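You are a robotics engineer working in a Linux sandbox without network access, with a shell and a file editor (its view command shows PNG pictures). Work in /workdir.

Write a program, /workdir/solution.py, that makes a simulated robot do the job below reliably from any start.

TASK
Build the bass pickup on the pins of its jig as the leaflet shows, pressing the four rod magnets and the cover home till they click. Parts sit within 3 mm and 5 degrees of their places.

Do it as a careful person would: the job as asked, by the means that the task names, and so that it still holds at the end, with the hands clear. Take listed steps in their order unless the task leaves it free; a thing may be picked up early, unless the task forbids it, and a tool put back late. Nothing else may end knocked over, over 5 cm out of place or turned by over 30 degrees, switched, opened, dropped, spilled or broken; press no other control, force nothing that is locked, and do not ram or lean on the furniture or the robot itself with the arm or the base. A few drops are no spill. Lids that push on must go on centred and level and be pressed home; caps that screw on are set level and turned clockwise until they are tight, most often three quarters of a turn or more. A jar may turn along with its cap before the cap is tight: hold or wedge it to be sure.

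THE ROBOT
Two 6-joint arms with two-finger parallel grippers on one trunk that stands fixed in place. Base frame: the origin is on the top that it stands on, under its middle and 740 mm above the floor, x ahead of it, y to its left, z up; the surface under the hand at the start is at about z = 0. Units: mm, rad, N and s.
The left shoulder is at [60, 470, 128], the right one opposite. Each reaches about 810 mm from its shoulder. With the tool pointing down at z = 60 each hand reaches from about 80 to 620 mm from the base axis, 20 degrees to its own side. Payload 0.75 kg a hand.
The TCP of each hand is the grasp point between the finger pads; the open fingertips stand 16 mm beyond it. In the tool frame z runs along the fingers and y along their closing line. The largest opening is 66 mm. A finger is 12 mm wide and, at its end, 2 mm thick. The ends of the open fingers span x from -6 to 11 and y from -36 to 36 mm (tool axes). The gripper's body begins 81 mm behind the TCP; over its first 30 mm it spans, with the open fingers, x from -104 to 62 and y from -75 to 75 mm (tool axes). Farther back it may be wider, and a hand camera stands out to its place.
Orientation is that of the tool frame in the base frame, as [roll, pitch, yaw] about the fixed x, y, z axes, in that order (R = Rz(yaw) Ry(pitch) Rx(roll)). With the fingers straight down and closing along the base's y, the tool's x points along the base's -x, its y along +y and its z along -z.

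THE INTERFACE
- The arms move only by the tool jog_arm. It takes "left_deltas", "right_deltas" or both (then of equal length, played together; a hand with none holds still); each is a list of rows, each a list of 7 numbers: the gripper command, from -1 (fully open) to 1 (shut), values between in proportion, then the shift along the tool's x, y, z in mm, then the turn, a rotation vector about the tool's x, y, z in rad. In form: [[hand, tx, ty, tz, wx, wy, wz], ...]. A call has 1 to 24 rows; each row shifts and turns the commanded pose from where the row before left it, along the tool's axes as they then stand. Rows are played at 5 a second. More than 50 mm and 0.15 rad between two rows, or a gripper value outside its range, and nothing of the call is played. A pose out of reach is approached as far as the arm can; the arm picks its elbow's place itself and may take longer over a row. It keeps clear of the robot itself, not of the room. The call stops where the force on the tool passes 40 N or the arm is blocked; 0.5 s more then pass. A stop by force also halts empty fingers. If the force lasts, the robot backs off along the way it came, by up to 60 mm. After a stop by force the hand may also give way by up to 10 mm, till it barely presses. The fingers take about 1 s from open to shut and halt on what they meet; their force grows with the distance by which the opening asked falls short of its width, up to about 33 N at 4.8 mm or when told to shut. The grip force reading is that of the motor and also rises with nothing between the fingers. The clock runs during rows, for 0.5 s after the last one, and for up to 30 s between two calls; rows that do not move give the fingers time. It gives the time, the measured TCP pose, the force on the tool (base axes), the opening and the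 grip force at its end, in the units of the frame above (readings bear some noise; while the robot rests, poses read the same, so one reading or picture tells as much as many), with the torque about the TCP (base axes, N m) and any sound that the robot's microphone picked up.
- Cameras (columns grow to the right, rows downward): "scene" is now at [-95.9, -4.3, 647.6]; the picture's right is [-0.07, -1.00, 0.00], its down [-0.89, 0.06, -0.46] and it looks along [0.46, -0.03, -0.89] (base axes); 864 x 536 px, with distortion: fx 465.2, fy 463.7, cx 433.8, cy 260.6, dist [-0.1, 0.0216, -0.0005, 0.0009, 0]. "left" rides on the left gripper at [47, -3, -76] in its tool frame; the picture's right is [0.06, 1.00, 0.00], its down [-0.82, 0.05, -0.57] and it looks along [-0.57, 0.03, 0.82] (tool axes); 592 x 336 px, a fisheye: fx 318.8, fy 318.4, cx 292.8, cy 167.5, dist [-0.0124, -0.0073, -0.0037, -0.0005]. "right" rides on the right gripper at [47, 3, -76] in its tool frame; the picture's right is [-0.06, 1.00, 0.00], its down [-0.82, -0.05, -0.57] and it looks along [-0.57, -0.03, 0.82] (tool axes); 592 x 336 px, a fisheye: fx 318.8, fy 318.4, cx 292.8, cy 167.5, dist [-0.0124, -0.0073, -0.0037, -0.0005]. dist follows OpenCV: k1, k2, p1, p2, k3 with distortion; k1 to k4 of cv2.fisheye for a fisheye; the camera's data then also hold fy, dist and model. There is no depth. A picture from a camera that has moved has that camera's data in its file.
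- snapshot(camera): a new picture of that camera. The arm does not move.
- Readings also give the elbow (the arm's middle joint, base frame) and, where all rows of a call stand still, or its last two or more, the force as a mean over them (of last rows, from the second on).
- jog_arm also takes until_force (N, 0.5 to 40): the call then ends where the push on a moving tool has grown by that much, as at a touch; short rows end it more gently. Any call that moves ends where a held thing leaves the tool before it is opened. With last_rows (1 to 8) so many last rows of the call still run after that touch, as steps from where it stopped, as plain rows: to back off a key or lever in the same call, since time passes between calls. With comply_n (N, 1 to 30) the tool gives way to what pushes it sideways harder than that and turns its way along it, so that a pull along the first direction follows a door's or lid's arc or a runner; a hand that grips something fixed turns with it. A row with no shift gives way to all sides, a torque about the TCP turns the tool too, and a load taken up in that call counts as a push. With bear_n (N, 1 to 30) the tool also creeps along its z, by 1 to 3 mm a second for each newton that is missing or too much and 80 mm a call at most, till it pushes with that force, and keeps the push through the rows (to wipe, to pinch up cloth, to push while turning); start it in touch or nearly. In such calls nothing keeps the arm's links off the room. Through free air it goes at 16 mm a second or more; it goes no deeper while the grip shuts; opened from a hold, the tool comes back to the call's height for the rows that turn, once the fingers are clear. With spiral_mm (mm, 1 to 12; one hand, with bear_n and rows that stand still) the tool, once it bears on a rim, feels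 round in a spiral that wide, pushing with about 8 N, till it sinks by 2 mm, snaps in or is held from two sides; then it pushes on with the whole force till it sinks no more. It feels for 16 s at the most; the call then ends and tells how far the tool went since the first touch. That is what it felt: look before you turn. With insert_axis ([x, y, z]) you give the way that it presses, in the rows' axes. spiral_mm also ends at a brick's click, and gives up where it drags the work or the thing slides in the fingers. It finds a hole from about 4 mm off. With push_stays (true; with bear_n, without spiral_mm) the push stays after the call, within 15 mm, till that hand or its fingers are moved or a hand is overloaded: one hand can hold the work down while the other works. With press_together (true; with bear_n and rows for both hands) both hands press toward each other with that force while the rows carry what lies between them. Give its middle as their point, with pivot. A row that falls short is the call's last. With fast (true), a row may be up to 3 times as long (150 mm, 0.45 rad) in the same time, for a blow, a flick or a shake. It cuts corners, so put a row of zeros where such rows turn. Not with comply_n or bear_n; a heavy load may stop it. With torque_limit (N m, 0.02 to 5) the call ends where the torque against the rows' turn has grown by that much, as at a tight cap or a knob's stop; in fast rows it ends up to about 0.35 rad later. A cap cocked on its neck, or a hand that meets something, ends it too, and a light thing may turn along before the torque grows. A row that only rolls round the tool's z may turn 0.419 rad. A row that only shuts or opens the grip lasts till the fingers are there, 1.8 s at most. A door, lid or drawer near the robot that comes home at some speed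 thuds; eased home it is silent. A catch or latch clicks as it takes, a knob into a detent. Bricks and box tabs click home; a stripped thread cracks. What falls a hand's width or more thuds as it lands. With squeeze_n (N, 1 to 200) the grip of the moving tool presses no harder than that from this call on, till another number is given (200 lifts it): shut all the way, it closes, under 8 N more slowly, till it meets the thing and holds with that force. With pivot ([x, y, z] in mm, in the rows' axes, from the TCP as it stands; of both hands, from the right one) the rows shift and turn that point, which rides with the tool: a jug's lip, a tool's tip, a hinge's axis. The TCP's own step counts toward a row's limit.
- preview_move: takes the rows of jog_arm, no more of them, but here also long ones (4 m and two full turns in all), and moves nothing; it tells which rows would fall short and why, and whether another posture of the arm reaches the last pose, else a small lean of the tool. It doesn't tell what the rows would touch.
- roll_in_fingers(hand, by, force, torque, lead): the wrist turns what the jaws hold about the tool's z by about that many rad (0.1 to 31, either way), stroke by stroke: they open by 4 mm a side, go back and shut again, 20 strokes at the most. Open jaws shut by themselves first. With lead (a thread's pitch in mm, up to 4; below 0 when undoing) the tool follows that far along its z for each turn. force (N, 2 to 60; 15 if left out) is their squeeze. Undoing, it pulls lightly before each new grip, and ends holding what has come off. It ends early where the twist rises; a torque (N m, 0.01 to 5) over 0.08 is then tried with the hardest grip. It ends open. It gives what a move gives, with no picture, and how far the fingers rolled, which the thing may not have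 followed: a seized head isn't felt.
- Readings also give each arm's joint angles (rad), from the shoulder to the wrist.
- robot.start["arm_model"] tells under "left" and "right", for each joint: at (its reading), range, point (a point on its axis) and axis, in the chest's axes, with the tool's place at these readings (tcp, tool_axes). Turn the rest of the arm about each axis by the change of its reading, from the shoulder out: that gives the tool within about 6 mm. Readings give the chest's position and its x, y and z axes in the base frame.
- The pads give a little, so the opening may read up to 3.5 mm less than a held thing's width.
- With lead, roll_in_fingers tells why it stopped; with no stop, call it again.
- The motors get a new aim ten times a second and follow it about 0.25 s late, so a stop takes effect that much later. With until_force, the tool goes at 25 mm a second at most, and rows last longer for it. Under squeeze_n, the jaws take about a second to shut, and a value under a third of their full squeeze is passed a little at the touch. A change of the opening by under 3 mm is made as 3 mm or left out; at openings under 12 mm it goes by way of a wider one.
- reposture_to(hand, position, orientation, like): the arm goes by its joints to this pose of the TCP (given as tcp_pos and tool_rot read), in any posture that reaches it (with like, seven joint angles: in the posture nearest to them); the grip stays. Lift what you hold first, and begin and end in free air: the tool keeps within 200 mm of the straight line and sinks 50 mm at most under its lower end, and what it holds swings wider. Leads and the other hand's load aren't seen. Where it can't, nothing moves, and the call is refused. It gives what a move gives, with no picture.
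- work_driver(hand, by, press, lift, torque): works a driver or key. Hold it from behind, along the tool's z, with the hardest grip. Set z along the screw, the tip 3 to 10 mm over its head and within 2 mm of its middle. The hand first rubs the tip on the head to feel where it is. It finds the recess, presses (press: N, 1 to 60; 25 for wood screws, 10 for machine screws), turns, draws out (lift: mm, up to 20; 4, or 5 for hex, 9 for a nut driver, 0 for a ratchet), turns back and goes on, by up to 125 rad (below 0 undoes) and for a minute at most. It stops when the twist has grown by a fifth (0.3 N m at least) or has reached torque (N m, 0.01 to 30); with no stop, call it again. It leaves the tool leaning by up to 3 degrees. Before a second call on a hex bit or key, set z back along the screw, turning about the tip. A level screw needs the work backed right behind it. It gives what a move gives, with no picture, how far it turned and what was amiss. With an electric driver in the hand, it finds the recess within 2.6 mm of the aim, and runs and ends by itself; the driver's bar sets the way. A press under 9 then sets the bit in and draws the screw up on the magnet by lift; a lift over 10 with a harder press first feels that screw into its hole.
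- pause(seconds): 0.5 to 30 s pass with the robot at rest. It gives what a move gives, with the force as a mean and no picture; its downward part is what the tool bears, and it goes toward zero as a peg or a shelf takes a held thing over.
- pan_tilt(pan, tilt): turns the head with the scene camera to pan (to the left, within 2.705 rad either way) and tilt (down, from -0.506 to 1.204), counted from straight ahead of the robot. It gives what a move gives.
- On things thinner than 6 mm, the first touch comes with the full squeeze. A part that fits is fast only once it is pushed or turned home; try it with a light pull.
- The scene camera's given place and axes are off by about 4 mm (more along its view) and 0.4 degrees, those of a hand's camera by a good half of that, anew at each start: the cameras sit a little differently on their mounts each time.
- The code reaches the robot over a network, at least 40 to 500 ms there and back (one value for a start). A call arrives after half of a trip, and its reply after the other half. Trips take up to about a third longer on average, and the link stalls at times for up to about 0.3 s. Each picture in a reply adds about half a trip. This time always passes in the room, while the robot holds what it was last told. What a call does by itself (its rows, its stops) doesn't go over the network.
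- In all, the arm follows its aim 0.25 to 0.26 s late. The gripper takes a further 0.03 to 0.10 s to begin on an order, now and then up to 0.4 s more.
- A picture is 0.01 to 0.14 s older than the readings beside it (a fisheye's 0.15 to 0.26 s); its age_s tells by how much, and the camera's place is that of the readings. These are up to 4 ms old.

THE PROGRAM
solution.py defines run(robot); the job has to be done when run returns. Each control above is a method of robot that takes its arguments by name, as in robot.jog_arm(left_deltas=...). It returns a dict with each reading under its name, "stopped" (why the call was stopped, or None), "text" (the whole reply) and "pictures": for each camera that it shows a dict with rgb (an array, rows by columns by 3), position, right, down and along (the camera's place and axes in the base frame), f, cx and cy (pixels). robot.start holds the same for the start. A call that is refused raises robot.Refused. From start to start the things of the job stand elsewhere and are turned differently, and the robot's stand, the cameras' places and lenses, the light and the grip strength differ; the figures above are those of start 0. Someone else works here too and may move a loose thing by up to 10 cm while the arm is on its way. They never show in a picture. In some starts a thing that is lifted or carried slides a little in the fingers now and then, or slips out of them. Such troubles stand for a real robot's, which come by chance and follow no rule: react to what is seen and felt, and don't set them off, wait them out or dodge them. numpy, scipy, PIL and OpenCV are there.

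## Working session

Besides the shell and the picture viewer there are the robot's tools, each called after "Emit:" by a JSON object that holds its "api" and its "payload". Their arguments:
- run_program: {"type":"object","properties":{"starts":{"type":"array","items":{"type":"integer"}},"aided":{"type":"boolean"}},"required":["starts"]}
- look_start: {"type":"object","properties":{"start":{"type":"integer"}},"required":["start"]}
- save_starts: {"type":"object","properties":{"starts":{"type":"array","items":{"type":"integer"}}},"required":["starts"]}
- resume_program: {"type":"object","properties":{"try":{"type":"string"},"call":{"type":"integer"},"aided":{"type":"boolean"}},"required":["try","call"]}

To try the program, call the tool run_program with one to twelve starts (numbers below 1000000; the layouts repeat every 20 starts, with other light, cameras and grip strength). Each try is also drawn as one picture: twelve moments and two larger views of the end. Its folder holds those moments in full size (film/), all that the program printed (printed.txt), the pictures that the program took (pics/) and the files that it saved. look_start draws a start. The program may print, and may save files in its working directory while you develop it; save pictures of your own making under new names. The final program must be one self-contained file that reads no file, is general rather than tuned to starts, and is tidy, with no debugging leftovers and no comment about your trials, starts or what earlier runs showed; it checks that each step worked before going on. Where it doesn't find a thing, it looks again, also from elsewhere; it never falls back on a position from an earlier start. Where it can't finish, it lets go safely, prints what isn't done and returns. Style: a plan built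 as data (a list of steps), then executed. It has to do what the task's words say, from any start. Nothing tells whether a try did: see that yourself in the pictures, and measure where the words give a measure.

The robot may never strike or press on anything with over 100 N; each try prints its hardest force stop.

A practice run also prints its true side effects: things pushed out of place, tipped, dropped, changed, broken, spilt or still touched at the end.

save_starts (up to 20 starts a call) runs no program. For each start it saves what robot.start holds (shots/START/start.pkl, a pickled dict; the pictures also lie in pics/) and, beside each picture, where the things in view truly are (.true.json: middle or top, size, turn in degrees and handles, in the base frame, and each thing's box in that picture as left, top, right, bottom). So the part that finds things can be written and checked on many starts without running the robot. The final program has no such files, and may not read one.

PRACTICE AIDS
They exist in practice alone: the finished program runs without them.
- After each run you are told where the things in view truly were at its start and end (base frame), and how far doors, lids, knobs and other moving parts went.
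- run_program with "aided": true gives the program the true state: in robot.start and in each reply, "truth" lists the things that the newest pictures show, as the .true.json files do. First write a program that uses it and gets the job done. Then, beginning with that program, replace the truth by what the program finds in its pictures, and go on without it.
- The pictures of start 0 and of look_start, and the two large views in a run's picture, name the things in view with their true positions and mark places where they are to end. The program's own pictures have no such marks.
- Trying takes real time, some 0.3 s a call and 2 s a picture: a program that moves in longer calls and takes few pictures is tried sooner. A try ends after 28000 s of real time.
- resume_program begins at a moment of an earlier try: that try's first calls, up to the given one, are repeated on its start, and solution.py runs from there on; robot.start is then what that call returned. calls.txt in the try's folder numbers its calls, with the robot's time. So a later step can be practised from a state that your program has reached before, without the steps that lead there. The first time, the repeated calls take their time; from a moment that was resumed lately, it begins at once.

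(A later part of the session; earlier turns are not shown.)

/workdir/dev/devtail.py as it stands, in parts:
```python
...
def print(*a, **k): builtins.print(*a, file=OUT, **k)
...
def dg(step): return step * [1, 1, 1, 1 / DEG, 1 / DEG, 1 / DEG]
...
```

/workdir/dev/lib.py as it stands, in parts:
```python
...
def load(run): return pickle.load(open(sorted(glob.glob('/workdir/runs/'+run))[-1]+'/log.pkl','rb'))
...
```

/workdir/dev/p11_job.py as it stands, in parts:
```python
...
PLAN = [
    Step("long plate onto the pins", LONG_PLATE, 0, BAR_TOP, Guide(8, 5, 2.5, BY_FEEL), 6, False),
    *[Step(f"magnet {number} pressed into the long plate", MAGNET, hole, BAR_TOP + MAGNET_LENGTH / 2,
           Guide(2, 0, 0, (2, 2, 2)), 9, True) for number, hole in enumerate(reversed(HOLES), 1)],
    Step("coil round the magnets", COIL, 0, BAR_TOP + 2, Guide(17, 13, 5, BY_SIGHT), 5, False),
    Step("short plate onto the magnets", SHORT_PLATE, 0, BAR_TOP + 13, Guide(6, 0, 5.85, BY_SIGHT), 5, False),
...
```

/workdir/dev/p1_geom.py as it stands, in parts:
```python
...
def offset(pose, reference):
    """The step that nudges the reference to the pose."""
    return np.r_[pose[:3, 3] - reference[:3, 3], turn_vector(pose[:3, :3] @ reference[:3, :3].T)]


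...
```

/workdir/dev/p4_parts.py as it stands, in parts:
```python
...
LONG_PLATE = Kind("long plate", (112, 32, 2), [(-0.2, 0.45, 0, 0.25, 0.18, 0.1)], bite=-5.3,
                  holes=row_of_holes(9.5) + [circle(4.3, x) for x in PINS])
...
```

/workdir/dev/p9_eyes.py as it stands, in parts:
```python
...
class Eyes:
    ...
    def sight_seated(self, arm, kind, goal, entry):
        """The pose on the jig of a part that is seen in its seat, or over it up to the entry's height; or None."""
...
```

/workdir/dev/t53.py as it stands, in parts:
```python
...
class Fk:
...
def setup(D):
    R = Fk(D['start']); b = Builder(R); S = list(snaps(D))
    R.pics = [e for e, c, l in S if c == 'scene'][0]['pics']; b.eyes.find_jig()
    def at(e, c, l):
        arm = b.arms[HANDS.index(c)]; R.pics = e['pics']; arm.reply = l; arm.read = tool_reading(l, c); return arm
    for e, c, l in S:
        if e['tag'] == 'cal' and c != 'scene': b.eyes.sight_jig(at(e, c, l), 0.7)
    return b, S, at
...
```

```bash
cd /workdir/dev; cat p4_parts.py p5_chart.py p6_survey.py p7_bench.py devtail.py
```

```text
# ---------------------------------------------------------------- the things on the bench

PITCH = 19.0
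HOLES = [(k - 1.5) * PITCH for k in range(4)]
PINS = [-50.0, 50.0]
SCREWS = list(product((-74, 74), (-29, 29)))
BAR_TOP, PIN_TOP, RIB_TOP = 30.0, 38.0, 16.0
MAGNET_WIDTH, MAGNET_LENGTH, BEVEL = 9.5, 19.0, 0.82


class Kind:
    """A flat-topped thing, its origin under its middle and x along its length.

    A paint is a brightness, warmth and greenness against the mat's, then a tolerance for each."""

    def __init__(self, name, size, paints, rounded=True, holes=(), bite=0.0):
        self.name, self.paints, self.holes, self.bite = name, np.array(paints), holes, bite
        self.length, self.width, self.height = size
        self.outline = (oval if rounded else oblong)(self.length, self.width)
        self.yaws = np.arange(0, 180, 7.5) * DEG
        self.lying = np.eye(4)
        self.shape = Shape().block(self.outline, 0, self.height)
        for hole in holes:
            self.shape.rim(hole, self.height, hole=True, wall=2)
        self.screens = self.shape.solids


def row_of_holes(diameter):
    return [circle(diameter, x) for x in HOLES]


WINDOW = 4.3
ROUND_THE_HOLES = ([[(0, side, 0, WINDOW)] for side in (-1, 1)]
                   + [[(-1, 0, 0, x - PITCH + WINDOW), (1, 0, 0, WINDOW - x)] for x in HOLES + [HOLES[-1] + PITCH]])

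LONG_PLATE = Kind("long plate", (112, 32, 2), [(-0.2, 0.45, 0, 0.25, 0.18, 0.1)], bite=-5.3,
                  holes=row_of_holes(9.5) + [circle(4.3, x) for x in PINS])
SHORT_PLATE = Kind("short plate", (83, 26, 2), [(0, 1.3, -0.32, 0.3, 0.35, 0.14)], bite=-3.5,
                   holes=row_of_holes(9.9))
SHORT_PLATE.screens = [np.r_[SHORT_PLATE.shape.solids[0], cuts] for cuts in ROUND_THE_HOLES]
COIL = Kind("coil", (82, 24.8, 11), [(0.3, 1.6, 0, 0.5, 0.4, 0.14), (1.0, 0.95, 0.08, 0.3, 0.3, 0.1)], bite=3.0,
            holes=[oval(69, 11.8)])
COVER = Kind("cover", (88.7, 31.8, 15), [(0.9, 0.66, 0.06, 0.25, 0.16, 0.1)], bite=4.0, holes=row_of_holes(10.2))

MAGNET = Kind("magnet", (MAGNET_LENGTH, MAGNET_WIDTH, 6), [(0.75, 0.4, 0, 0.4, 0.17, 0.08)])
MAGNET.outline = oblong(MAGNET_LENGTH, MAGNET_WIDTH - 1.5)
MAGNET.lying = frame((0, 0, MAGNET_WIDTH / 2), about_y(np.pi / 2))
MAGNET.shape = Shape().rod(MAGNET_WIDTH, 0, 0, 1 - MAGNET_LENGTH / 2, MAGNET_LENGTH / 2 - 1)
MAGNET.shape.solid(circle(MAGNET_WIDTH), -MAGNET_LENGTH / 2, MAGNET_LENGTH / 2)
for end in (-1, 1):
    MAGNET.shape.rim(circle(MAGNET_WIDTH - 2 * BEVEL), end * MAGNET_LENGTH / 2, end, slopes=(0, 45))
    MAGNET.shape.rim(circle(MAGNET_WIDTH), end * (MAGNET_LENGTH / 2 - BEVEL), end, slopes=(45, 90))

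MAGNET.screens = MAGNET.shape.solids

WOOD = [(0.45, 0.95, 0.06, 0.25, 0.2, 0.1)]
BOARD = Kind("parts board", (150, 150, 8), WOOD, rounded=False)
RACK = Kind("magnet rack", (150, 50, 8), WOOD, rounded=False)
RACK.shape.block(oblong(140, 26), RACK.height, 13, 0)

LEAFLET = Kind("leaflet", (430, 60, 0), [(0.7, 0.53, 0.01, 0.3, 0.15, 0.08)], rounded=False)
LEAFLET.yaws = np.arange(-135, -44, 3) * DEG
LEAFLET.shape = Shape().add(Shape().rim(oblong(420, 306, 6), 0), frame((0, 46.5, 132.5), about_x(60 * DEG)))
LEAFLET_ROOM = hull([(x, y, z) for x in (-220, 220) for y, z in ((-42, 0), (120, 280), (175, 280), (175, 0))])

JIG = Kind("jig", (169.6, 79.6, 11.9), [(0.3, 0.38, 0, 0.7, 0.12, 0.07)], rounded=False)
JIG.shape.block(oblong(115.4, 19.8), JIG.height, BAR_TOP, 0)
for pin in PINS:
    JIG.shape.rod(3.8, pin, 0, BAR_TOP + 0.5, PIN_TOP - 2).solid(circle(3.8, pin), BAR_TOP, PIN_TOP)
for screw in SCREWS:
    JIG.shape.rim(circle(8.6, *screw), JIG.height + 0.3, weight=0.5)

PARTS = (LONG_PLATE, SHORT_PLATE, COIL, COVER, MAGNET)


class Chart:
    """A picture laid out on the bench as seen from above, in which things are sought by paint and outline."""

    STEP = 2.0
    TONES = np.array([[1 / 3, 1, -0.5], [1 / 3, 0, 1], [1 / 3, -1, -0.5]])

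    def __init__(self, view, bounds):
        self.view, self.camera = view, view.pose
        self.grid = np.stack(np.meshgrid(*[np.arange(*span, self.STEP) for span in bounds], indexing="ij"), axis=-1)
        colours, seen = self.colours(0.0)
        blue = seen & (colours[..., 2] > 1.15 * colours[..., 0]) & (colours[..., 2] > colours[..., 1])
        self.mat = np.median(colours[blue] if blue.sum() > 500 else colours.reshape(-1, 3), axis=0)

    def colours(self, height):
        points = apply(inverse(self.camera), np.dstack([self.grid, np.full(self.grid.shape[:2], height)]))
        pixels = self.view.project(points)
        return self.view.colours(pixels, self.view.rgb) + 4, self.view.inside(pixels, 0) & (points[..., 2] > 0)

    def far_edge(self):
        """The x at which the mat ends."""
        colours, seen = self.colours(0.0)
        mat = seen & (np.abs(np.log(colours / self.mat) @ self.TONES[:, 1]) < 0.18)
        return self.grid[np.nonzero(mat.mean(axis=1) > 0.15)[0].max(initial=0), 0, 0]

    def likeness(self, paints, height):
        colours, seen = self.colours(height)
        tones = np.log(colours / self.mat) @ self.TONES
        misfit = np.min([(((tones - paint[:3]) / paint[3:]) ** 2).sum(axis=2) for paint in paints], axis=0)
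        return np.float32(seen / (1 + misfit ** 2 / 9))

    def stencil(self, kind, yaw):
        """Weights that sum to one on the thing's face and to minus one round about it."""
        half = int(np.hypot(kind.length, kind.width) / 2 / self.STEP) + 7
        fine = np.zeros((3 * (2 * half + 1),) * 2, np.uint8)
        for (points, _), value in [(kind.outline, 255)] + [(hole, 0) for hole in kind.holes]:
            corners = (points @ about_z(yaw)[:2, :2].T / self.STEP + half) * 3 + 1
            cv2.fillConvexPoly(fine, cv2.convexHull(np.int32(corners[:, ::-1] * 16)), value, cv2.LINE_8, 4)
        face = cv2.resize(fine, None, fx=1 / 3, fy=1 / 3, interpolation=cv2.INTER_AREA) / 255
        around = (ndimage.distance_transform_edt(face < 0.5) < 4.5) & (face < 0.1)
        return np.float32(face / face.sum() - around / around.sum())

    def candidates(self, kind, base, count):
        """The best scores and poses for a thing that lies on something of the given height."""
        likeness = self.likeness(kind.paints, base + kind.height)
        scores = np.array([cv2.filter2D(likeness, -1, self.stencil(kind, yaw), borderType=cv2.BORDER_REPLICATE)
                           for yaw in kind.yaws])
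        best = scores.max(axis=0)
        peaks = np.argwhere((best == ndimage.maximum_filter(best, 9)) & (best > 0.1))
        peaks = sorted(map(tuple, peaks), key=lambda at: -best[at])[:count]
        return [(float(best[at]), flat(*self.grid[at], base, kind.yaws[scores[:, at[0], at[1]].argmax()]) @ kind.lying)
                for at in peaks]

    def find(self, kind, base=0.0, count=4):
        """The candidates with their edges fitted, as merit and pose, the best first."""
        spread = spread_of([4, 4, 0.3], [0.1, 0.1, 4], self.camera[:3, :3].T)
        found = []
        for score, pose in self.candidates(kind, base, count):
            prior = inverse(self.camera) @ pose
            if kind is MAGNET:
                found.append((score, pose))
            else:
                fit = self.view.locate(kind.shape, prior, spread, tries=1)
                found.append((np.sqrt(score) * fit.match, self.camera @ fit.pose))
        return sorted(found, key=lambda entry: -entry[0])


# ---------------------------------------------------------------- where the hands truly are

HANDS = ("left", "right")
CAMERA_PLACES = {"left": (47, -3, -76), "right": (47, 3, -76)}
JITTER = spread_of(0.3, 0.12)


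def tool_reading(reply, hand):
    roll, pitch, yaw = reply[hand + "_tool_rot"]
    return frame(reply[hand + "_tcp_pos"], about_z(yaw) @ about_y(pitch) @ about_x(roll))


def in_axes(rotation):
    """Takes nudges from the outer axes to the given ones."""
    return np.kron(np.eye(2), rotation.T)


class Survey:
    """The errors of both arms' joints and camera mounts and the jig's place, fitted to all sightings of the jig."""

    ARM_SPREAD = np.r_[np.array([1, 1, 1.2, 2, 2, 2]) * DEG, 2.2, 2.2, 4.0, np.full(3, 0.3 * DEG)]
    JIG_SPREAD = np.r_[6, 6, 0.3, 0.05 * DEG, 0.05 * DEG, 1.5 * DEG]

    def __init__(self, start):
        self.chains, self.mounts = {}, {}
        for hand in HANDS:
            self.chains[hand] = Chain(start["arm_model"][hand], np.array(start["chest position"]))
            mount = inverse(tool_reading(start, hand)) @ View(start["pictures"][hand]).pose
            self.mounts[hand] = frame(CAMERA_PLACES[hand], mount[:3, :3])
        self.stiffness = np.diag(np.r_[self.ARM_SPREAD, self.ARM_SPREAD, self.JIG_SPREAD] ** -2.0)
        self.spread = np.linalg.inv(self.stiffness)
        self.errors = np.zeros(30)
        self.sightings = []
        self.first_jig = flat(300, 0, 0, np.pi / 2)

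    @property
    def jig(self):
        return nudged(self.first_jig, self.errors[24:])

    def joint_errors(self, hand):
        return self.errors[12 * HANDS.index(hand):][:6]

    def mount(self, hand):
        error = self.errors[12 * HANDS.index(hand) + 6:][:6]
        return self.mounts[hand] @ nudged(np.eye(4), error)

    def camera(self, hand, q):
        return self.chains[hand].pose(q + self.joint_errors(hand)) @ self.mount(hand)

    def expect(self, hand, q, pose=None):
        """The pose of a thing, or else of the jig, in the camera's axes, and how it changes with the errors."""
        camera = self.camera(hand, q)
        rates = np.zeros((6, 30))
        if pose is None:
            pose, rates[:, 24:] = self.jig, np.eye(6)
        lever = np.eye(6)
        lever[:3, 3:] = -cross_matrix(pose[:3, 3] - camera[:3, 3])
        first = 12 * HANDS.index(hand)
        rates[:, first:first + 6] = -self.chains[hand].jacobian(q + self.joint_errors(hand), pose[:3, 3])
        rates[:, first + 6:first + 12] = -lever @ in_axes(camera[:3, :3]).T
        return inverse(camera) @ pose, in_axes(camera[:3, :3]) @ rates

    def doubt(self, rates):
        return rates @ self.spread @ rates.T + JITTER

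    def add(self, hand, q, fit, prior, spread):
        """Takes in a sighting of the jig that was fitted with the given prior."""
        pull = np.linalg.solve(spread, offset(fit.pose, prior))
        soften = np.linalg.inv(np.eye(6) + fit.information @ JITTER)
        self.sightings.append((hand, q, fit.pose, soften @ fit.information, soften @ pull))
        for _ in range(3):
            information, drive = self.stiffness.copy(), -self.stiffness @ self.errors
            for hand, q, pose, weight, pull in self.sightings:
                expected, rates = self.expect(hand, q)
                information += rates.T @ weight @ rates
                drive += rates.T @ (weight @ offset(pose, expected) + pull)
            self.spread = np.linalg.inv(information)
            self.errors = self.errors + self.spread @ drive


# ---------------------------------------------------------------- the bench and the room on it

FINGERTIP = 16.0
TIP_CORNERS = (-1.6, 8.3)
WIDEST = 66.0


def finger_section(back, opening, side):
    """The corners of a finger so many mm behind its tip, in the tool's axes."""
    return np.array([[x, side * (opening / 2 + y), FINGERTIP - back]
                     for x in (TIP_CORNERS[0] - 0.35 * back, TIP_CORNERS[1] + 0.19 * back)
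                     for y in (0, 2 + 0.46 * back)])


def finger_solids(opening):
    """What the fingers hide from the hand's camera, in the tool's axes."""
    blades = [np.vstack([finger_section(back, opening, side) for back in (0, 60)]) for side in (-1, 1)]
    roots = [[(x, side * (opening / 2 + y), z) for x in (-25, 22) for y in (6, 45) for z in (-16, -60)]
             for side in (-1, 1)]
    return [hull(points) for points in blades + roots]


@lru_cache(maxsize=None)
def hand_balls(opening):
    """Balls that cover the hand, as rows of place and radius in the tool's axes."""
    rows = []
    for back in (0, 3, 6, 10, 15, 21, 28, 37, 48, 62, 78):
        for side in (-1, 1):
            corners = finger_section(back, opening, side)
            points = np.r_[corners, (corners[:2] + corners[2:]) / 2]
            rows += [(*point, 1.5 + 0.1 * back) for point in points]
    rows += [(x, y, z, 10) for x in (-45, -10, 25, 55) for y in np.linspace(-75, 75, 7) for z in (-81, -111)]
    rows += [(x, y, z, 10) for y in (-22, 0, 22)
             for x, z in ((45, -72), (62, -78), (66, -100), (-65, -86), (-85, -90), (-104, -94), (-115, -118))]
    rows += [(0, 0, z, 55) for z in (-140, -170, -200)] + [(-70, 0, -135, 45)]
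    return np.array(rows)


class Obstacles:
    """Convex solids, gathered to tell the room that balls have among them."""

    def __init__(self, solids):
        self.planes = np.float32(np.vstack(solids))
        self.starts = np.cumsum([0] + [len(planes) for planes in solids[:-1]])

    def gaps(self, points):
        heights = self.planes[:, :3] @ np.float32(points).T + self.planes[:, 3:]
        return np.maximum.reduceat(heights, self.starts).min(axis=0)

    def room(self, balls):
        return float((self.gaps(balls[:, :3]) - balls[:, 3]).min())


class Thing:
    """A thing with its pose, the covariance of that, and the height of the floor beside it."""

    def __init__(self, kind, pose, spread=None, floor=0.0):
        self.kind, self.shape, self.floor = kind, kind.shape, floor
        self.pose = self.first_pose = pose
        self.spread = spread_of([7, 7, 1.5], [1, 1, 10 if kind is MAGNET else 3]) if spread is None else spread

    @property
    def place(self):
        return self.pose[:3, 3]

    def is_like(self, other):
        """Whether both were first seen as the same kind of thing in the same pose."""
        step = offset(self.first_pose, other.first_pose)
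        return self.kind is other.kind and norm(step[:3]) < 3 and abs(wrap(norm(step[3:]), np.pi)) < 9 * DEG

    def gap(self, point):
        return float(Obstacles(self.solids()).gaps([point])[0])

    def solids(self):
        return moved_solids([LEAFLET_ROOM] if self.kind is LEAFLET else self.shape.solids, self.pose)


class Bench:
    """What lies about, what is built on the jig so far, and what has been heard."""

    SILL_OVERHANG = 40.0

    def __init__(self, survey):
        self.survey = survey
        self.things = []
        self.built = []
        self.snaps = self.pops = 0
        self.far_edge = 900.0
        fixed = Shape().solid(circle(56), 0, 700).solid(circle(125), 0, 45)
        for chain in survey.chains.values():
            fixed.solid(circle(250, *chain.shoulder[:2]), 0, 25).solid(circle(170, *chain.shoulder[:2]), 0, 170)
        self.robot_solids = fixed.solids

    def all(self, kind):
        return [thing for thing in self.things if thing.kind is kind]

    def work(self):
        """The jig with what is built on it, as one thing."""
        work = Thing(JIG, self.survey.jig, spread_of(1.2, 0.25))
        work.shape = Shape().add(JIG.shape, np.eye(4))
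        for thing in self.built:
            work.shape.add(thing.shape, thing.pose)
        return work

    def loose_solids(self, without=None):
        return [planes for thing in self.things if thing is not without for planes in thing.solids()]

    def solids(self, without=None):
        return self.loose_solids(without) + self.work().solids()

    def obstacles(self, without=None):
        mat, wall = np.array([[[0, 0, 1, 4.0]], [[-1, 0, 0, self.far_edge - self.SILL_OVERHANG]]])
        return Obstacles(self.solids(without) + self.robot_solids + [mat, wall])

import pickle, time as _time, os
np.set_printoptions(precision=1, suppress=True, linewidth=200)
LOG = []
import builtins, traceback
OUT = open('out.txt', 'w', buffering=1)
REC = [None]
def print(*a, **k): builtins.print(*a, file=OUT, **k)
TAG = ['']
DROP = [None, None, None]; JIGAT = [None]
START = int(os.getcwd().split('start')[-1].strip('/') or 0) if 'start' in os.getcwd() else 0
RND = np.random.default_rng(START); DROPPED = []
def arm_drop(arm, load, grasp):
    DROP[0] = None; JIGAT[0] = arm.survey.jig[:3, 3]; which = START // 1000
    kinds = {1: PARTS, 2: (LONG_PLATE,), 3: (MAGNET,), 4: (COIL, SHORT_PLATE, COVER)}.get(which, ())
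    if load.kind in kinds and DROPPED.count(load.kind) < (2 if load.kind is MAGNET or which == 2 else 1) and RND.random() < (0.5 if which == 1 else 0.8):
        DROPPED.append(load.kind); DROP[0] = arm.hand, REC[0].time + RND.uniform(1, 22), grasp.span(load.kind); DROP[2] = load.kind
class Recorder:
    def __init__(s, robot): s._r = robot; s.start = robot.start; s.Refused = robot.Refused; s.n = 0; s.time = 0; s.truth = None; s.keys = set(robot.start) | {'stopped', 'taken', 'stops so far', 'hardest press of base, trunk or arm so far', 'left_mean force', 'right_mean force'} | {h + " joints allow a turn about the tool's z of" for h in HANDS}
    def __getattr__(s, name):
        def call(**kw):
            drop = False
            if name == 'jog_arm' and DROP[0] and DROP[0][0] + '_deltas' in kw and 'bear_n' not in kw:
                hand, t, span = DROP[0]; rows = kw[hand + '_deltas']; k = int((t - s.time) * 5)
                if k < len(rows) + 2:
                    rows = rows[:max(k, 1)]; g = 1 - 2 * (span + 6) / 66
                    kw = {hand + '_deltas': rows[:15] + [[g] + [0] * 6] * 4 + [[1] + [0] * 6] * 5} if len(rows) <= 15 else kw
                    drop = len(rows) <= 15
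            r = getattr(s._r, name)(**kw); s.n += 1; s.time = r.get('time', s.time)
            if drop:
                DROP[0] = None; r = dict(r, stopped='forced drop'); DROP[1] = s.n
            if DROP[1] and name == 'snapshot' and kw['camera'] == 'scene' and r.get('truth'):
                DROP[1] = None; print('LANDED #%d' % s.n, *['%s %s t%s y%s' % (t['name'][:5], t['centre'], t.get('tilt'), t.get('yaw')) for t in r['truth'] if t['name'].split()[-1] in DROP[2].name and not (DROP[2].name[:4] in ('long', 'shor') and t['name'][:4] != DROP[2].name[:4])], 'jig', JIGAT[0].round())
            if r.get('truth'): s.truth = r['truth']
            LOG.append(dict(n=s.n, name=name, tag=TAG[0], kw=kw, r={k: v for k, v in r.items() if k != 'pictures'}, pics=r.get('pictures')))
            heard = {k[-(12 if 'touch' in k else 45):]: v for k, v in r.items() if k not in s.keys and not k.startswith('stopped in')} if name != 'preview_move' else None
            if heard or r.get('stopped') and 'until_force' not in kw: print('    #%d' % s.n, str(r.get('stopped') or '').split('hand): ')[-1][:40 if 'sank' not in str(r.get('stopped')) else 7], heard)
            return r
        return call
_locate = View.locate
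_count = [0]
MATCH = [0]
def locate(s, shape, prior, spread, blockers=(), *a, **k):
    fit = _locate(s, shape, prior, spread, blockers, *a, **k); MATCH[0] = fit.match
    if s.fisheye:
        if not hasattr(s, 'im'):
            s.n = REC[0].n; s.k = 0; s.file = 'o%04d_%s.jpg' % (s.n, TAG[0].replace(' ', '_'))
            s.im = cv2.resize(s.rgb[:, 96:496, ::-1].astype(np.uint8), None, fx=2, fy=2, interpolation=cv2.INTER_CUBIC)
        c = [(0, 255, 0), (255, 0, 255), (0, 255, 255), (255, 255, 0)][s.k % 4]
        for p in s.contour(shape, fit.pose, blockers)[1]:
            cv2.circle(s.im, tuple(int(x) for x in ((p - [96, 0] + 0.5) * 2 - 0.5) * 16), 12, c, -1, cv2.LINE_AA, 4)
        cv2.putText(s.im, '%d m%.2f s%.0f' % (s.n, fit.match, fit.support), (4, 18 + 20 * s.k), 0, 0.6, c, 2, cv2.LINE_AA); s.k += 1
        os.makedirs('o', exist_ok=True); cv2.imwrite('o/' + s.file, s.im, [1, 92])
    return fit
View.locate = locate
def dg(step): return step * [1, 1, 1, 1 / DEG, 1 / DEG, 1 / DEG]
def trace(cls, name, after, before=None, tag=None):
    f = getattr(cls, name)
    def g(*a, **k):
        if tag: TAG[0] = tag
        n0 = REC[0].n; b = before(*a, **k) if before else None
        r = f(*a, **k)
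        t = after(r, b, REC[0].n - n0, *a, **k) if after else None
        if t: print(t)
        return r
    setattr(cls, name, g)
CAL = []
trace(Eyes, 'sight_jig', lambda r, b, n, *a: CAL.append('%.2f' % MATCH[0]))
trace(Builder, 'calibrate', lambda r, b, n, s, arm: 'cal %s %s %s' % (arm.hand, ' '.join(CAL), s.survey.errors[12 * HANDS.index(arm.hand):][:12] * np.r_[np.ones(6) / DEG, 1, 1, 1, np.ones(3) / DEG]), lambda *a: CAL.clear(), 'cal')
trace(Builder, 'choose', lambda r, b, n, s, step: '#%d %s %s %s h%.0f l%.0f r%.1f a%.0f g%d e%d cost %.1f at %s' % (REC[0].n, 'STAGE' if isinstance(r[0].goal, Thing) else 'SEAT', step.kind.name, r[0].grasp.arm.hand, r[0].grasp.heading / DEG % 360, r[0].grasp.lean / DEG, *r[0].grasp[3:], r[0].cost, r[0].thing.place.round()), None, 'plan')
trace(Builder, 'fetch', lambda r, b, n, *a: None, None, 'pick')
trace(Builder, 'seat', None, None, 'seat')
trace(Builder, 'check', None, None, 'check')
trace(Builder, 'press', None, lambda s, part, f, *a: print('  PRESS', part.kind.name, f), 'press')
trace(Builder, 'lay_down', None, None, 'lay')
trace(Eyes, 'sight', lambda r, b, n, s, arm, t, *a: '  s #%d %s m%.2f %s' % (REC[0].n, t.kind.name[:6], MATCH[0], dg(offset(t.pose, b))[[0, 1, 2, 5]]) if t.kind is not JIG or not r else None, lambda s, arm, t, *a: t.pose)
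LM = [0]
trace(Eyes, 'sight_load', lambda r, b, n, s, arm, v: LM.__setitem__(0, 'm%.2f slid %s' % (MATCH[0], dg(offset(arm.load.pose, b))[[0, 1, 2, 4]])) or (None if norm(offset(arm.load.pose, b)[:3]) < 1.5 else '  l #%d %s' % (REC[0].n, LM[0])), lambda s, arm, v: arm.load.pose)
def rel(arm, tool): 
    h = upright_hold(arm.load.kind, arm.load.pose) if arm.load else np.eye(4)
    return dg(offset(inverse(tool @ h) @ arm.pose @ h, np.eye(4)))
trace(Builder, 'aim', lambda r, b, n, s, arm, work, goal: '  a #%d %s %s jig m%.2f %s' % (REC[0].n, rel(arm, r), LM[0], MATCH[0], offset(work.pose, s.survey.jig)[:3]))
trace(Arm, 'touch', lambda r, b, n, arm, goal, **k: '  t %s %d %s F%s' % (r, n, rel(arm, goal), arm.force))
trace(Arm, 'steer', lambda r, b, n, arm, goal, *a: '  t %s %d %s' % (r, n, rel(arm, goal)))
trace(Eyes, 'sight_seated', lambda r, b, n, *a: '  c %s' % (r is not None and dg(offset(r, a[3]))))
trace(Arm, 'push', lambda r, b, n, arm, f: '  p %d F%s' % (f, arm.force))
trace(Arm, 'take', lambda r, b, n, arm, load, span: '  g %.1f %s' % (arm.opening, load.place), arm_drop)
trace(Arm, 'let_go', None, lambda arm: DROP.__setitem__(0, None))
_run = run
def run(robot):
    robot = REC[0] = Recorder(robot)
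    try: _run(robot)
    except Exception as e: print(traceback.format_exc()); builtins.print('EXC', repr(e))
    finally: pickle.dump(dict(start=robot.start, log=LOG), open('log.pkl', 'wb'))
```

```bash
cd /workdir/dev; cat lib.py | head -60; cat tr.sh; cat ins.py; cat t63.py; ls /workdir/runs | tail -30
```

```text
import sys,glob,pickle,time,re,os
for f in sorted(glob.glob('/workdir/dev/p[0-9]*_*.py'),key=lambda f:int(re.findall(r'p(\d+)_',f)[0])): exec(compile(open(f).read(),f,'exec'))
np.set_printoptions(precision=2, suppress=True, linewidth=200)
def dg(step): return step * [1, 1, 1, 1 / DEG, 1 / DEG, 1 / DEG]
def load(run): return pickle.load(open(sorted(glob.glob('/workdir/runs/'+run))[-1]+'/log.pkl','rb'))
def snaps(D):
    last=D['start']
    for e in D['log']:
        if e['name']=='snapshot': yield e,e['kw']['camera'],last
        elif 'left_tcp_pos' in e['r']: last=e['r']
#!/bin/bash
# troubles and odd events of a batch
for d in /workdir/runs/$1_start*; do s=$(grep '^    #' $d/out.txt | grep -o "snap" | wc -l); p=$(grep '^    #' $d/out.txt | grep -o "pop" | wc -l); echo "== ${d##*start} snaps $s pops $p done $(grep -c '^done' $d/out.txt)"; grep -v '^ \|^cal\|^done\|^#[0-9]* S' $d/out.txt | sed 's/ pressed into the long plate//g; s/ onto the magnets//; s/ round the magnets//' | cut -c1-150 | uniq -c | sed 's/^ *1 //; s/^ *//'; grep "pop\|leant\|thud\|blocked\|c False\|left the\|passed\|hardest\|out of reach" $d/out.txt | grep '^ ' | sed 's/  */ /g' | cut -c1-130 | head -${2:-8}; done
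import sys, glob, re
# ins.py run kind : the lines of each seating from the last aim before the touch on
for d in sorted(glob.glob('/workdir/runs/%s*' % sys.argv[1])):
    try: L = open(d + '/out.txt').read().split('\n')
    except: continue
    on = False; out = []
    for l in L:
        if re.match(r'#\d+ (SEAT|STAGE)', l):
            if out: print(d[-3:], ' | '.join(out))
            out = []; on = 'SEAT ' + sys.argv[2] in l; g = False; lean = re.findall(r' (\w)\w+ h\d+ (l-?\d+)', l)[0]
            continue
        if not on: continue
        if l.startswith('  g '): g = True; out.append(''.join(lean)); continue
        if not g: continue
        l = re.sub(r'\s+', ' ', l).replace('[ ', '[').strip()
        if l.startswith('t '): out.append(l.split(' F[')[0].replace('True', 'T').replace('False', 'F'))
        elif 'changed by' in l: pass
        elif l.startswith('#'): out.append(re.sub(r"[{}']|first touch|heard|:", '', l).replace('  ', ' '))
        elif l.startswith('p '): out.append(l[:4])
        elif l.startswith('c ') and 'False' in l: out.append(l)
        elif l and l[:2] not in ('a ', 's ', 'l ', 'c ') and not l.startswith('done'): out.append(l[-40:])
    if out: print(d[-3:], ' | '.join(out)[:int(sys.argv[3]) if len(sys.argv) > 3 else 400])
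import sys, pickle, numpy as np
D = pickle.load(open('/workdir/runs/%s/log.pkl' % sys.argv[1], 'rb'))['log']; a, b = int(sys.argv[2]), int(sys.argv[3]); seat = np.array(eval(sys.argv[4]))
for e in D:
    if a <= e['n'] <= b and e['name'] == 'jog_arm':
        hand = 'left' if 'left_deltas' in e['kw'] else 'right'; r = e['r']
        T = [t for t in r['truth'] if 'rod' in t['name']]; t = min(T, key=lambda t: np.linalg.norm(t['centre'] - seat))
        print(e['n'], r['time'], {k: v for k, v in e['kw'].items() if 'delta' not in k and 'axis' not in k}, r[hand + '_tcp_pos'], r[hand + '_tool_rot'], np.round(r.get(hand + '_mean force', r[hand + '_ft_force']), 0), t['centre'], t['tilt'], r[hand + '_opening'])
037_start121
037_start122
037_start123
037_start124
037_start127
037_start133
038_start140
038_start141
038_start142
038_start143
038_start144
038_start145
038_start146
038_start147
038_start148
038_start149
038_start150
038_start151
039_start2000
039_start2003
039_start2007
039_start3001
039_start3004
039_start3008
039_start3012
039_start4002
039_start4006
039_start4007
039_start4011
039_start4013
```

```bash
cd /workdir/dev; cat > t65.py <<'E'
import sys, glob, pickle, numpy as np, re, collections
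# every spiral on a magnet: what it said
C = collections.Counter()
for d in sorted(sum((glob.glob('/workdir/runs/%s_*' % b) for b in sys.argv[1:]), [])):
    try: L = pickle.load(open(d + '/log.pkl', 'rb'))['log']
    except Exception: continue
    for e in L:
        if e['name'] == 'jog_arm' and 'spiral_mm' in e['kw']:
            r = e['r']; hand = 'left' if 'left_deltas' in e['kw'] else 'right'
            if r[hand + '_opening'] < 12:
                extra = {k: v for k, v in r.items() if 'touch' in k or 'spiral' in k or 'felt' in k or k == 'heard'}
                key = (re.sub(r'[-\d.]+', '#', str(r['stopped']))[:110], 'snap' in str(r.get('heard')))
                C[key] += 1
                if 'snap' not in str(r.get('heard')): print(d[-12:], e['n'], e['kw']['spiral_mm'], str(r['stopped'])[:100], list(extra.values()))
for k, v in C.most_common(): print(v, k)
E
python3 t65.py 034 037 038 039
```

```text
037_start121 191 2 None [[0.4, 0.9, -0.5]]
038_start145 357 2 None [[-0.1, 0.2, -1.4]]
038_start145 399 2.5 None [[-2.4, -0.1, -0.6]]
038_start149 391 2 None [[-0.1, 0.9, -2.1]]
038_start150 135 2 None [[-1.2, -0.5, -0.9]]
038_start150 184 2.5 None [[-0.2, 0.7, -0.5]]
038_start150 217 3 None [[4.1, 1.1, -2.5]]
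038_start150 312 2 None [[0.6, 0.6, -1.1]]
038_start150 337 2.5 None [[-0.8, 3.9, -0.7]]
038_start150 359 3 None [[0.3, -2.0, -0.7]]
038_start150 382 3.5 None [[3.2, -0.6, -0.7]]
038_start150 486 2 None [[0.4, -0.1, -0.5]]
038_start150 514 2.5 None [[0.0, 3.6, -0.5]]
038_start150 539 3 None [[1.2, 0.1, -0.3]]
038_start150 563 3.5 None [[-4.7, 7.6, -0.3]]
038_start150 644 2 None [[1.0, 0.5, -1.2]]
038_start150 676 2.5 None [[-0.4, 3.7, -0.7]]
038_start150 702 3 None [[-0.3, -1.8, -0.4]]
038_start150 725 3.5 None [[-4.6, 7.1, -0.2]]
038_start150 800 2 None [[0.2, 2.1, -0.6]]
038_start150 825 2.5 None [[-2.6, 1.7, -0.5]]
038_start150 845 3 None [[2.2, -1.7, -0.4]]
038_start150 868 3.5 None [[0.4, 0.8, -0.4]]
038_start150 952 2 None [[-0.5, 2.8, -1.2]]
038_start150 986 2.5 None [[-3.1, 0.8, -0.7]]
038_start150 1008 3 None [[2.5, -1.8, -0.6]]
038_start150 1031 3.5 None [[1.7, -1.4, -0.5]]
038_start150 1112 2 None [[0.4, 0.2, -0.8]]
038_start150 1144 2.5 None [[-0.5, 3.9, -0.6]]
038_start150 1168 3 None [[0.2, 1.6, -0.4]]
038_start150 1192 3.5 None [[2.0, -0.7, -0.5]]
038_start150 1288 2 None [[0.2, 4.1, -1.4]]
038_start150 1310 2.5 None [[1.2, -2.0, -1.2]]
038_start150 1334 3 None [[3.3, -2.0, -1.0]]
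038_start150 1359 3.5 None [[-0.1, 1.2, -0.6]]
038_start150 1438 2 None [[0.9, -0.4, -1.2]]
038_start150 1469 2.5 None [[-1.5, 4.5, -0.7]]
038_start150 1500 3 None [[-0.5, -2.7, -0.9]]
038_start150 1533 3.5 None [[2.1, 0.3, -0.3]]
39_start2007 213 2 None [[-1.6, 0.1, 0.0]]
39_start2007 219 3.5 None [[-2.4, 1.3, -0.1]]
39_start3008 129 2 None [[0.3, 1.4, -5.3]]
39_start3008 135 3.5 None [[-0.3, 3.7, -3.8]]
43 ('None', False)
40 ('stopped in row # (right hand): it sank and bears again, or is held from two sides; the commanded pose is now t', True)
3 ('stopped in row # (left hand): it sank and bears again, or is held from two sides; the commanded pose is now th', True)
1 ('None', True)
```

```bash
cd /workdir/dev; for r in 038_start145:357 038_start149:391 037_start121:191 038_start150:135; do d=${r%%:*}; n=${r##*:}; echo == $d; grep -n -A16 "^    #$n " /workdir/runs/$d/out.txt | cut -c1-170 | sed 's/  */ /g'; done; cat t53.py; cat mm.py
```

```text
== 038_start145
82: #357 {' first touch': [-0.1, 0.2, -1.4]}
83- a #359 [ 0.3 -0.1 -0. -0.2 0.9 -0.6] m0.53 slid [ 0. -0.1 0. 0. ] jig m0.62 [-0.5 0.2 0.5]
84- p 9 F[ 1.4 -1.4 2.2]
85- a #362 [-0.3 0.1 -0.2 -0.1 1.6 -0.9] m0.52 slid [ 0. -0. -0. -0.] jig m0.64 [-0.3 0.4 0.7]
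86- p 12 F[-1.4 -1.4 1.8]
87- a #365 [-0.5 -0. -0.5 0.1 2. -1.3] m0.57 slid [ 0. -0. 0. -0.] jig m0.66 [-0.2 0.4 0.7]
88- p 15 F[-0.6 -0.2 1.7]
89- a #368 [-1.4 -0.1 -1.9 0.3 2.3 -1.2] m0.53 slid [-0.1 -0. -0.1 0.1] jig m0.66 [-0.1 0.3 0.7]
90- t False 3 [ 0.5 -0.6 -1. -0.9 -1.6 0.4]
91- t False 3 [ 0.1 -0.8 -2.8 -0.8 -1.3 0.3]
92- t True 1 [ 0.3 0.3 -1.1 -1.9 -1.9 0.2]
93- s #376 jig m0.34 [0. 0. 0. 0.]
94- a #376 [-1. 0.1 6. -1.7 0.5 -1. ] m0.51 slid [-0.1 -0. -0.1 0.1] jig m0.34 [-0.1 0.3 0.7]
95- s #379 jig m0.28 [0. 0. 0. 0.]
96- a #379 [-0.1 -0.1 9.2 0.1 0.1 -0.1] m0.52 slid [-0. -0. -0. 0.] jig m0.28 [-0.1 0.3 0.7]
97- t True 17 [-0.6 -0.1 -2.1 -0.4 0.2 0.4] F[-8.6 -7.6 5.7]
98- a #397 [-0.8 -0.1 -2. -0.3 0.2 0.3] m0.51 slid [-0.1 0. -0. 0. ] jig m0.65 [-0. 0. 0.5]
== 038_start149
88: #391 {' first touch': [-0.1, 0.9, -2.1]}
89- a #393 [-0.5 -0.1 -1.5 0.4 0.7 -1.8] m0.49 slid [ 0. -0.1 -0. 0.1] jig m0.63 [-0.4 -1.3 -0.1]
90- p 9 F[-2.9 0.3 1.4]
91- a #396 [-1. -0.1 -1.7 0.8 1.2 -1.7] m0.51 slid [-0. -0. -0. 0.] jig m0.62 [-0.2 -1.2 -0.1]
92- p 12 F[-1.3 -3. 3.1]
93- a #399 [-1.4 -0.2 -2.2 0.5 1.7 -2.2] m0.46 slid [-0.1 -0. -0. 0.1] jig m0.62 [-0.3 -1.3 -0.1]
94- p 15 F[-1.9 -3.1 2.8]
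95- a #402 [-2.2 -0.2 -3. 0.4 1.8 -1.9] m0.42 slid [-0.1 -0. -0. 0.1] jig m0.62 [-0.4 -1.2 0.1]
96- t False 3 [ 0.1 -0.2 -2.4 -0.4 -1.4 -0.2]
97- t False 3 [ 0.2 -0.2 -3.3 -1. -2. -0.1]
98- t False 3 [ 0.2 -0.1 -0.2 -0.6 -1.5 0.1]
99- t True 1 [ 0.2 -0.1 -0.8 -0.5 -1.5 0.1]
100- s #413 jig m0.34 [0. 0. 0. 0.]
101- a #413 [-1.8 -0.5 8.2 -0.1 0.4 -1.8] m0.45 slid [-0.1 -0.1 -0.1 0.1] jig m0.34 [-0.4 -1.2 0.1]
102- s #416 jig m0.34 [0. 0. 0. 0.]
103- a #416 [ 0.9 0.2 10.6 -0.2 0.2 -0.1] m0.47 slid [-0.1 -0.1 -0.1 0.1] jig m0.34 [-0.4 -1.2 0.1]
104- #424 {'heard': 'pop'}
== 037_start121
49: #191 {' first touch': [0.4, 0.9, -0.5]}
50- l #193 m0.60 slid [-0.7 0. 1.6 -2.1]
51- a #193 [-1.4 2.3 -2.8 -0.4 -6. -0.2] m0.60 slid [-0.7 0. 1.6 -2.1] jig m0.73 [-0.5 0.5 0.4]
52- t True 2 [ 0.7 -0.2 0.3 -0.5 -1.2 0.3]
53- t False 3 [-0.2 0.2 -2.5 -0.5 -1.2 0.1]
54- a #199 [-1.5 2.6 0.8 -0.9 -7.3 -0.1] m0.63 slid [ 0. 0.1 0. -0.1] jig m0.69 [-0.5 0.4 0.3]
55- a #202 [ 0.9 -0.6 8.6 -0.2 0.1 -0.1] m0.62 slid [-0.1 -0. -0. -0.1] jig m0.71 [-0.7 0.5 0.4]
56- t True 15 [-0.5 0.7 -2.4 -0.2 0.5 -0.3] F[-1. -2. 7.3]
57- a #218 [-0.5 0.8 -2.4 -0.2 0.5 -0.3] m0.62 slid [ 0. -0. -0. -0.1] jig m0.74 [-0.8 0.4 0.4]
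58- p 9 F[-1.6 -0.3 0.7]
59- a #221 [-0.6 1.3 -2.3 0. 0.9 -0.3] m0.62 slid [-0. -0. -0. -0.1] jig m0.76 [-0.8 0.3 0.5]
60- p 12 F[-1.8 -1.8 1.8]
61- a #224 [-0.5 4.4 -0.9 0.1 1.5 -1.1] m0.65 slid [-0. -0. -0. -0.] jig m0.72 [-0.6 0.5 0.6]
62- t True 1 [ 0.5 -0.5 -0.4 -1.6 -0.4 -0.2]
63- t True 2 [ 0.2 -0.5 -0.8 -1.1 -0.4 0.2]
64- t True 1 [ 0.1 -0. -1. -0.9 -0.3 -0. ]
65- a #229 [-0.4 4.3 7.1 -0.8 1.1 -1.1] m0.62 slid [-0. -0. -0. -0.1] jig m0.80 [-0.6 0.5 0.6]
== 038_start150
30: #135 {' first touch': [-1.2, -0.5, -0.9]}
31- a #137 [-0.6 0.1 0.4 0.4 1.6 -1.1] m0.52 slid [ 0.1 0.1 0. -0.1] jig m0.69 [-0. -0.2 -0.2]
32- p 9 F[-2.2 -4.7 1.4]
33- a #140 [-0.5 0.6 0.5 0.9 2.6 -1. ] m0.52 slid [ 0. -0. -0. -0.] jig m0.70 [-0. -0.1 -0.1]
34- p 12 F[-4.1 -4.7 0.7]
35- a #143 [-0.5 0.4 0.3 0.6 2.4 -1. ] m0.50 slid [ 0. 0. -0. -0.] jig m0.71 [-0. -0.1 -0. ]
36- p 15 F[-4. -6.4 3.9]
37- a #146 [-1.3 0.4 -0.8 0.4 2.9 -1.1] m0.47 slid [-0.2 -0.2 -0.1 0.2] jig m0.70 [ 0. -0.2 0. ]
38- t True 2 [ 0.2 -0.2 -0.1 -0.1 -0.7 1. ]
39- t False 3 [ 0.8 -0.4 -1.8 -1.7 -1.9 0.1]
40- t False 3 [ 1.1 -0.1 0.5 -1.4 -1.8 -0.2]
41- a #155 [-0.1 0.2 8.6 -1. 1.1 -1.2] m0.50 slid [-0. -0.1 -0. 0. ] jig m0.57 [ 0.1 -0.2 0. ]
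42- a #158 [ 0.4 -0.5 10.7 0. 0.2 0. ] m0.52 slid [ 0. -0.1 0. -0. ] jig m0.54 [ 0.1 -0.1 0.1]
43- t True 23 [-0.8 0.3 0.9 -0.2 0.3 -0. ] F[-4.2 -5.9 5.7]
44- a #182 [-0.9 0.4 1.1 -0.2 0.2 -0. ] m0.50 slid [ 0.1 0. 0.1 -0.1] jig m0.77 [ 0. -0.1 -0.1]
45- a #183 [-0.6 0.5 1.9 -0.2 0.2 -0. ] m0.51 slid [ 0. -0. 0. -0.1] jig m0.77 [-0.1 -0.1 -0.1]
46- #184 {' first touch': [-0.2, 0.7, -0.5]}
from lib import *
class Fk:
    Refused = Exception
    def __init__(s, start): s.start = start
    def snapshot(s, camera): return {'pictures': s.pics}
    def pan_tilt(s, **k): pass
    def pause(s, **k): pass
def setup(D):
    R = Fk(D['start']); b = Builder(R); S = list(snaps(D))
    R.pics = [e for e, c, l in S if c == 'scene'][0]['pics']; b.eyes.find_jig()
    def at(e, c, l):
        arm = b.arms[HANDS.index(c)]; R.pics = e['pics']; arm.reply = l; arm.read = tool_reading(l, c); return arm
    for e, c, l in S:
        if e['tag'] == 'cal' and c != 'scene': b.eyes.sight_jig(at(e, c, l), 0.7)
    return b, S, at
if __name__ == '__main__':
  screens = SHORT_PLATE.screens
  for d in sorted(sum([glob.glob('/workdir/runs/%s*' % a) for a in sys.argv[1:]], [])):
    D = load(d.split('/')[-1]); b, S, at = setup(D)
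    T = open(d + '/out.txt').read(); i = T.index('SEAT short'); T = T[i:T.index('SEAT cover') if 'SEAT cover' in T else None]
    hold = np.array(re.findall(r'-?\d+\.\d*', re.search(r'  g .*', T).group())[1:], float); lean = float(re.search(r' l(-?\d+)', T).group(1))
    ns = [int(x) for x in re.findall(r'  a #(\d+)', T)][:6]
    b.bench.built = [Thing(s.kind, s.seat) for s in PLAN[:6]]
    res = []
    for scr in (SHORT_PLATE.shape.solids, screens):
        SHORT_PLATE.screens = scr; work = b.bench.work(); out = []
        for e, c, l in S:
            if e['n'] in ns:
                arm = at(e, c, l)
                if not out: arm.load = Thing(SHORT_PLATE, frame(hold, tool_axes(0, lean * DEG).T), spread_of(1.5, [.5, 2, .5])); b.eyes.sight_load(arm, arm.look())
                b.aim(arm, work, PLAN[6].seat)
                est = (arm.pose @ arm.load.pose)[:3, 3] - apply(work.pose, [0, 0, 43])
                tr = {t['name']: np.array(t['centre']) for t in e['r']['truth']}; tr = tr['short bobbin plate'] - np.round(b.survey.jig[:3, 3], -1) * [1, 1, 0] - [0, 0, 44]
                out.append(tr - est)
        res.append(np.array(out))
    print(d[-12:], len(ns), 'old', res[0][1:].mean(0), 'new', res[1][1:].mean(0), 'change y', (res[1] - res[0])[:, 1], flush=True)
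import sys,glob,cv2,numpy as np
from plot import grid
# mm.py run start:call,call ... : overlay crops;  env C=x0,y0,x1,y1  S=scale N=cols
import os
x0,y0,x1,y1=map(int,os.environ.get('C','0,0,800,560').split(','));sc=float(os.environ.get('S',0.65));ims=[]
for a in sys.argv[2:]:
    s,ns=a.split(':')
    for n in ns.split(','):
        f=glob.glob('/workdir/runs/%s_start%s/o/o%04d*'%(sys.argv[1],s,int(n)))[0];im=cv2.imread(f)
        c=cv2.resize(im[y0:y1,x0:x1],None,fx=sc,fy=sc,interpolation=cv2.INTER_AREA if sc<1 else cv2.INTER_CUBIC)
        if x0>0: cv2.putText(c,s+':'+n,(4,16),0,0.55,(0,255,255),2)
        ims.append(c)
grid(ims,int(os.environ.get('N',3)),'/workdir/v/a.png')
```

```bash
cd /workdir/dev; cat > t66.py <<'E'
from t53 import *
# is the long plate seen to come along with a magnet?
for run, ns in (('038_start145', (359, 376, 379, 397)), ('038_start149', (393, 413, 416)), ('038_start150', (137, 155, 158, 182)), ('037_start121', (193, 199, 202, 229)), ('039_start2007', range(205, 222)), ('039_start3008', range(120, 140))):
    D = load(run); b, S, at = setup(D)
    for e, c, l in S:
        if e['n'] in ns and c != 'scene':
            arm = at(e, c, l); b.bench.built = []
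            pose = b.eyes.sight_seated(arm, LONG_PLATE, PLAN[0].seat, 7)
            tr = {t['name']: t for t in e['r']['truth']}.get('long bobbin plate', {})
            print(run, e['n'], None if pose is None else dg(offset(pose, PLAN[0].seat)), tr.get('centre'), tr.get('tilt'))
E
python3 t66.py
```

```text
038_start145 359 None [220.0, 30.0, 31.0] 0
038_start145 376 [ 0.12 -0.46  7.14  2.41  0.59  0.03] [221.0, 30.0, 38.0] 2
038_start145 379 None [221.0, 30.0, 42.0] 1
038_start145 397 [ 0.12 -0.53  0.48  0.9  -0.07  0.09] [221.0, 30.0, 31.0] 0
038_start149 393 [-0.04 -0.5   0.34 -0.05 -0.46  0.29] [370.0, -70.0, 31.0] 0
038_start149 413 None [370.0, -70.0, 42.0] 1
038_start149 416 None [370.0, -73.0, 44.0] 2
038_start150 137 [ 0.41  0.03  0.23  0.17 -0.83  0.2 ] [270.0, 30.0, 31.0] 0
038_start150 155 [ 0.22 -0.93  5.31  0.86 -2.25  1.97] [272.0, 29.0, 42.0] 3
038_start150 158 [ 0.5  -1.36  5.31  0.62 -2.28  3.22] [272.0, 28.0, 44.0] 3
038_start150 182 [-0.04 -0.91  0.13  0.27 -0.29  1.07] [271.0, 30.0, 35.0] 4
037_start121 193 [ 0.17  0.12  0.25  0.41 -0.48 -0.09] [270.0, -70.0, 31.0] 0
037_start121 199 [-0.42  0.19  0.24  0.45 -0.29  0.24] [270.0, -70.0, 31.0] 0
037_start121 202 [-0.39  0.35  0.07  0.18 -0.48  0.17] [270.0, -70.0, 31.0] 0
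037_start121 229 [ 0.43  0.12  0.2   0.06 -0.41  0.11] [270.0, -70.0, 31.0] 0
039_start3008 120 [ 1.29  0.67  2.37 -0.12 -0.44  0.09] [320.0, -20.0, 31.0] 0
039_start3008 123 [0.23 0.82 1.21 0.6  0.66 0.21] [320.0, -20.0, 31.0] 0
```

```bash
cd /workdir/dev; mkdir -p old/v39; cp p*.py devtail.py old/v39/; cat ed.py; tail -60 /workdir/runs/039_start3008/out.txt | cut -c1-160 | sed 's/  */ /g'
```

```text
import sys
def rep(f, *pairs):
    s = open(f).read()
    for a, b in zip(pairs[::2], pairs[1::2]):
        assert s.count(a) == 1, (f, s.count(a), a)
        s = s.replace(a, b)
    open(f, 'w').write(s)
def between(f, a, b, new):
    s = open(f).read(); assert s.count(a) == 1, (f, s.count(a), a)
    i = s.index(a); j = s.index(b, i + len(a)) if b else len(s)
    open(f, 'w').write(s[:i] + new + s[j:])
 t True 1 [ 0.8 -0. -0.6 -0.7 -0.9 -0.1]
 t True 2 [-0.1 0.5 0.5 -0.6 -0.6 -0.1]
 a #1641 [-0.9 1.5 22. -0.5 5.1 -0.8] m0.66 slid [-0. -0. 0.1 -0.1] jig m0.92 [-0.1 -0.9 -0. ]
 a #1644 [-0.1 0.6 27.3 0.2 -0.1 -0. ] m0.68 slid [-0. 0. 0.1 -0.1] jig m0.95 [-0.1 -0.9 -0. ]
 t True 16 [-0.6 0.1 7.4 0.4 1. -0.1] F[ 8.2 16.2 5.3]
 a #1661 [-0.6 0. 7.4 0.5 1. -0.1] m0.69 slid [-0. -0. 0. 0.] jig m0.86 [-0.1 -0.9 -0. ]
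 p 5 F[ 7. 15.3 6.1]
 l #1664 m0.58 slid [ 3.8 0. -2. 1.6]
 a #1664 [-4.8 0.1 4.9 0.6 2.8 -0.2] m0.58 slid [ 3.8 0. -2. 1.6] jig m0.75 [ 0.1 -0.8 0.1]
 t True 1 [-0.3 -0.2 -0.6 0. 0.1 -0.1]
 t False 3 [-0.4 0. 0.7 0. 0.2 -0. ]
 t True 2 [-0.2 -0.2 -0.2 -0.1 0.1 0. ]
 t False 3 [-0.9 0.6 0.3 -0. 0.4 0.1]
 t True 1 [-0.2 -0.1 -0.3 -0.1 0.3 0.1]
 t True 1 [-0.6 -0.1 0.6 -0.1 0.3 -0. ]
coil round the magnets: the coil does not go into its seat
 t False 3 [ 0.3 0.3 -7.9 0.1 -0. 0. ]
 t False 3 [-1. 0.1 2.3 0.2 0.3 0. ]
 t True 0 [-0.8 0.1 -0.7 0.2 0.3 0. ]
 t False 3 [ 0.1 0.1 2.6 -0.1 -0.1 0.2]
 t True 0 [ 0.3 0.1 -0.4 -0.1 -0.1 0.2]
coil round the magnets: the right hand cannot reach its goal
 t True 2 [ 0.4 -0.5 -0.6 -0. -0.1 0. ]
 t True 1 [ 0.3 -0.1 -0.9 0.1 0.1 0.1]
 t True 1 [ 0.1 -0.1 1.5 0.2 0.3 0. ]
 t True 1 [-0.5 0.3 1.8 0.4 0.6 0.1]
 t True 1 [-0.4 0.2 0.9 0.4 0.4 -0. ]
coil round the magnets: the right hand cannot reach its goal
Traceback (most recent call last):
 File "solution.py", line 1907, in run
 try: _run(robot)
 ~~~~^^^^^^^
 File "solution.py", line 1811, in run
 builder.carry_out(steps)
 ~~~~~~~~~~~~~~~~~^^^^^^^
 File "solution.py", line 1786, in carry_out
 self.clear_hands()
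 ~~~~~~~~~~~~~~~~^^
 File "solution.py", line 1772, in clear_hands
 arm.rise(15)
 ~~~~~~~~^^^^
 File "solution.py", line 1080, in rise
 self.steer(shifted(start, level * UP), UP, 0.8, 1.0, 3)
 ~~~~~~~~~~^^^^^^^^^^^^^^^^^^^^^^^^^^^^^^^^^^^^^^^^^^^^^
 File "solution.py", line 1877, in g
 r = f(*a, **k)
 File "solution.py", line 1015, in steer
 self.follow(self.line(shifted(self.command, self.best_shift(error, weights))))
 ~~~~~~~~~~~^^^^^^^^^^^^^^^^^^^^^^^^^^^^^^^^^^^^^^^^^^^^^^^^^^^^^^^^^^^^^^^^^^^
 File "solution.py", line 979, in follow
 reason = self.play(poses + poses[-1:]) if poses else "there is no free way"
 ~~~~~~~~~^^^^^^^^^^^^^^^^^^^^
 File "solution.py", line 878, in play
 rows, before, expected = self.rows(part), self.chain.joints(self.read), self.trailing(part)
 ~~~~~~~~~~~~~^^^^^^
 File "solution.py", line 852, in trailing
 q = aim - np.clip(aim - q, *self.PLAY)
 ~~~~^~~
TypeError: unsupported operand type(s) for -: 'NoneType' and 'float'
```

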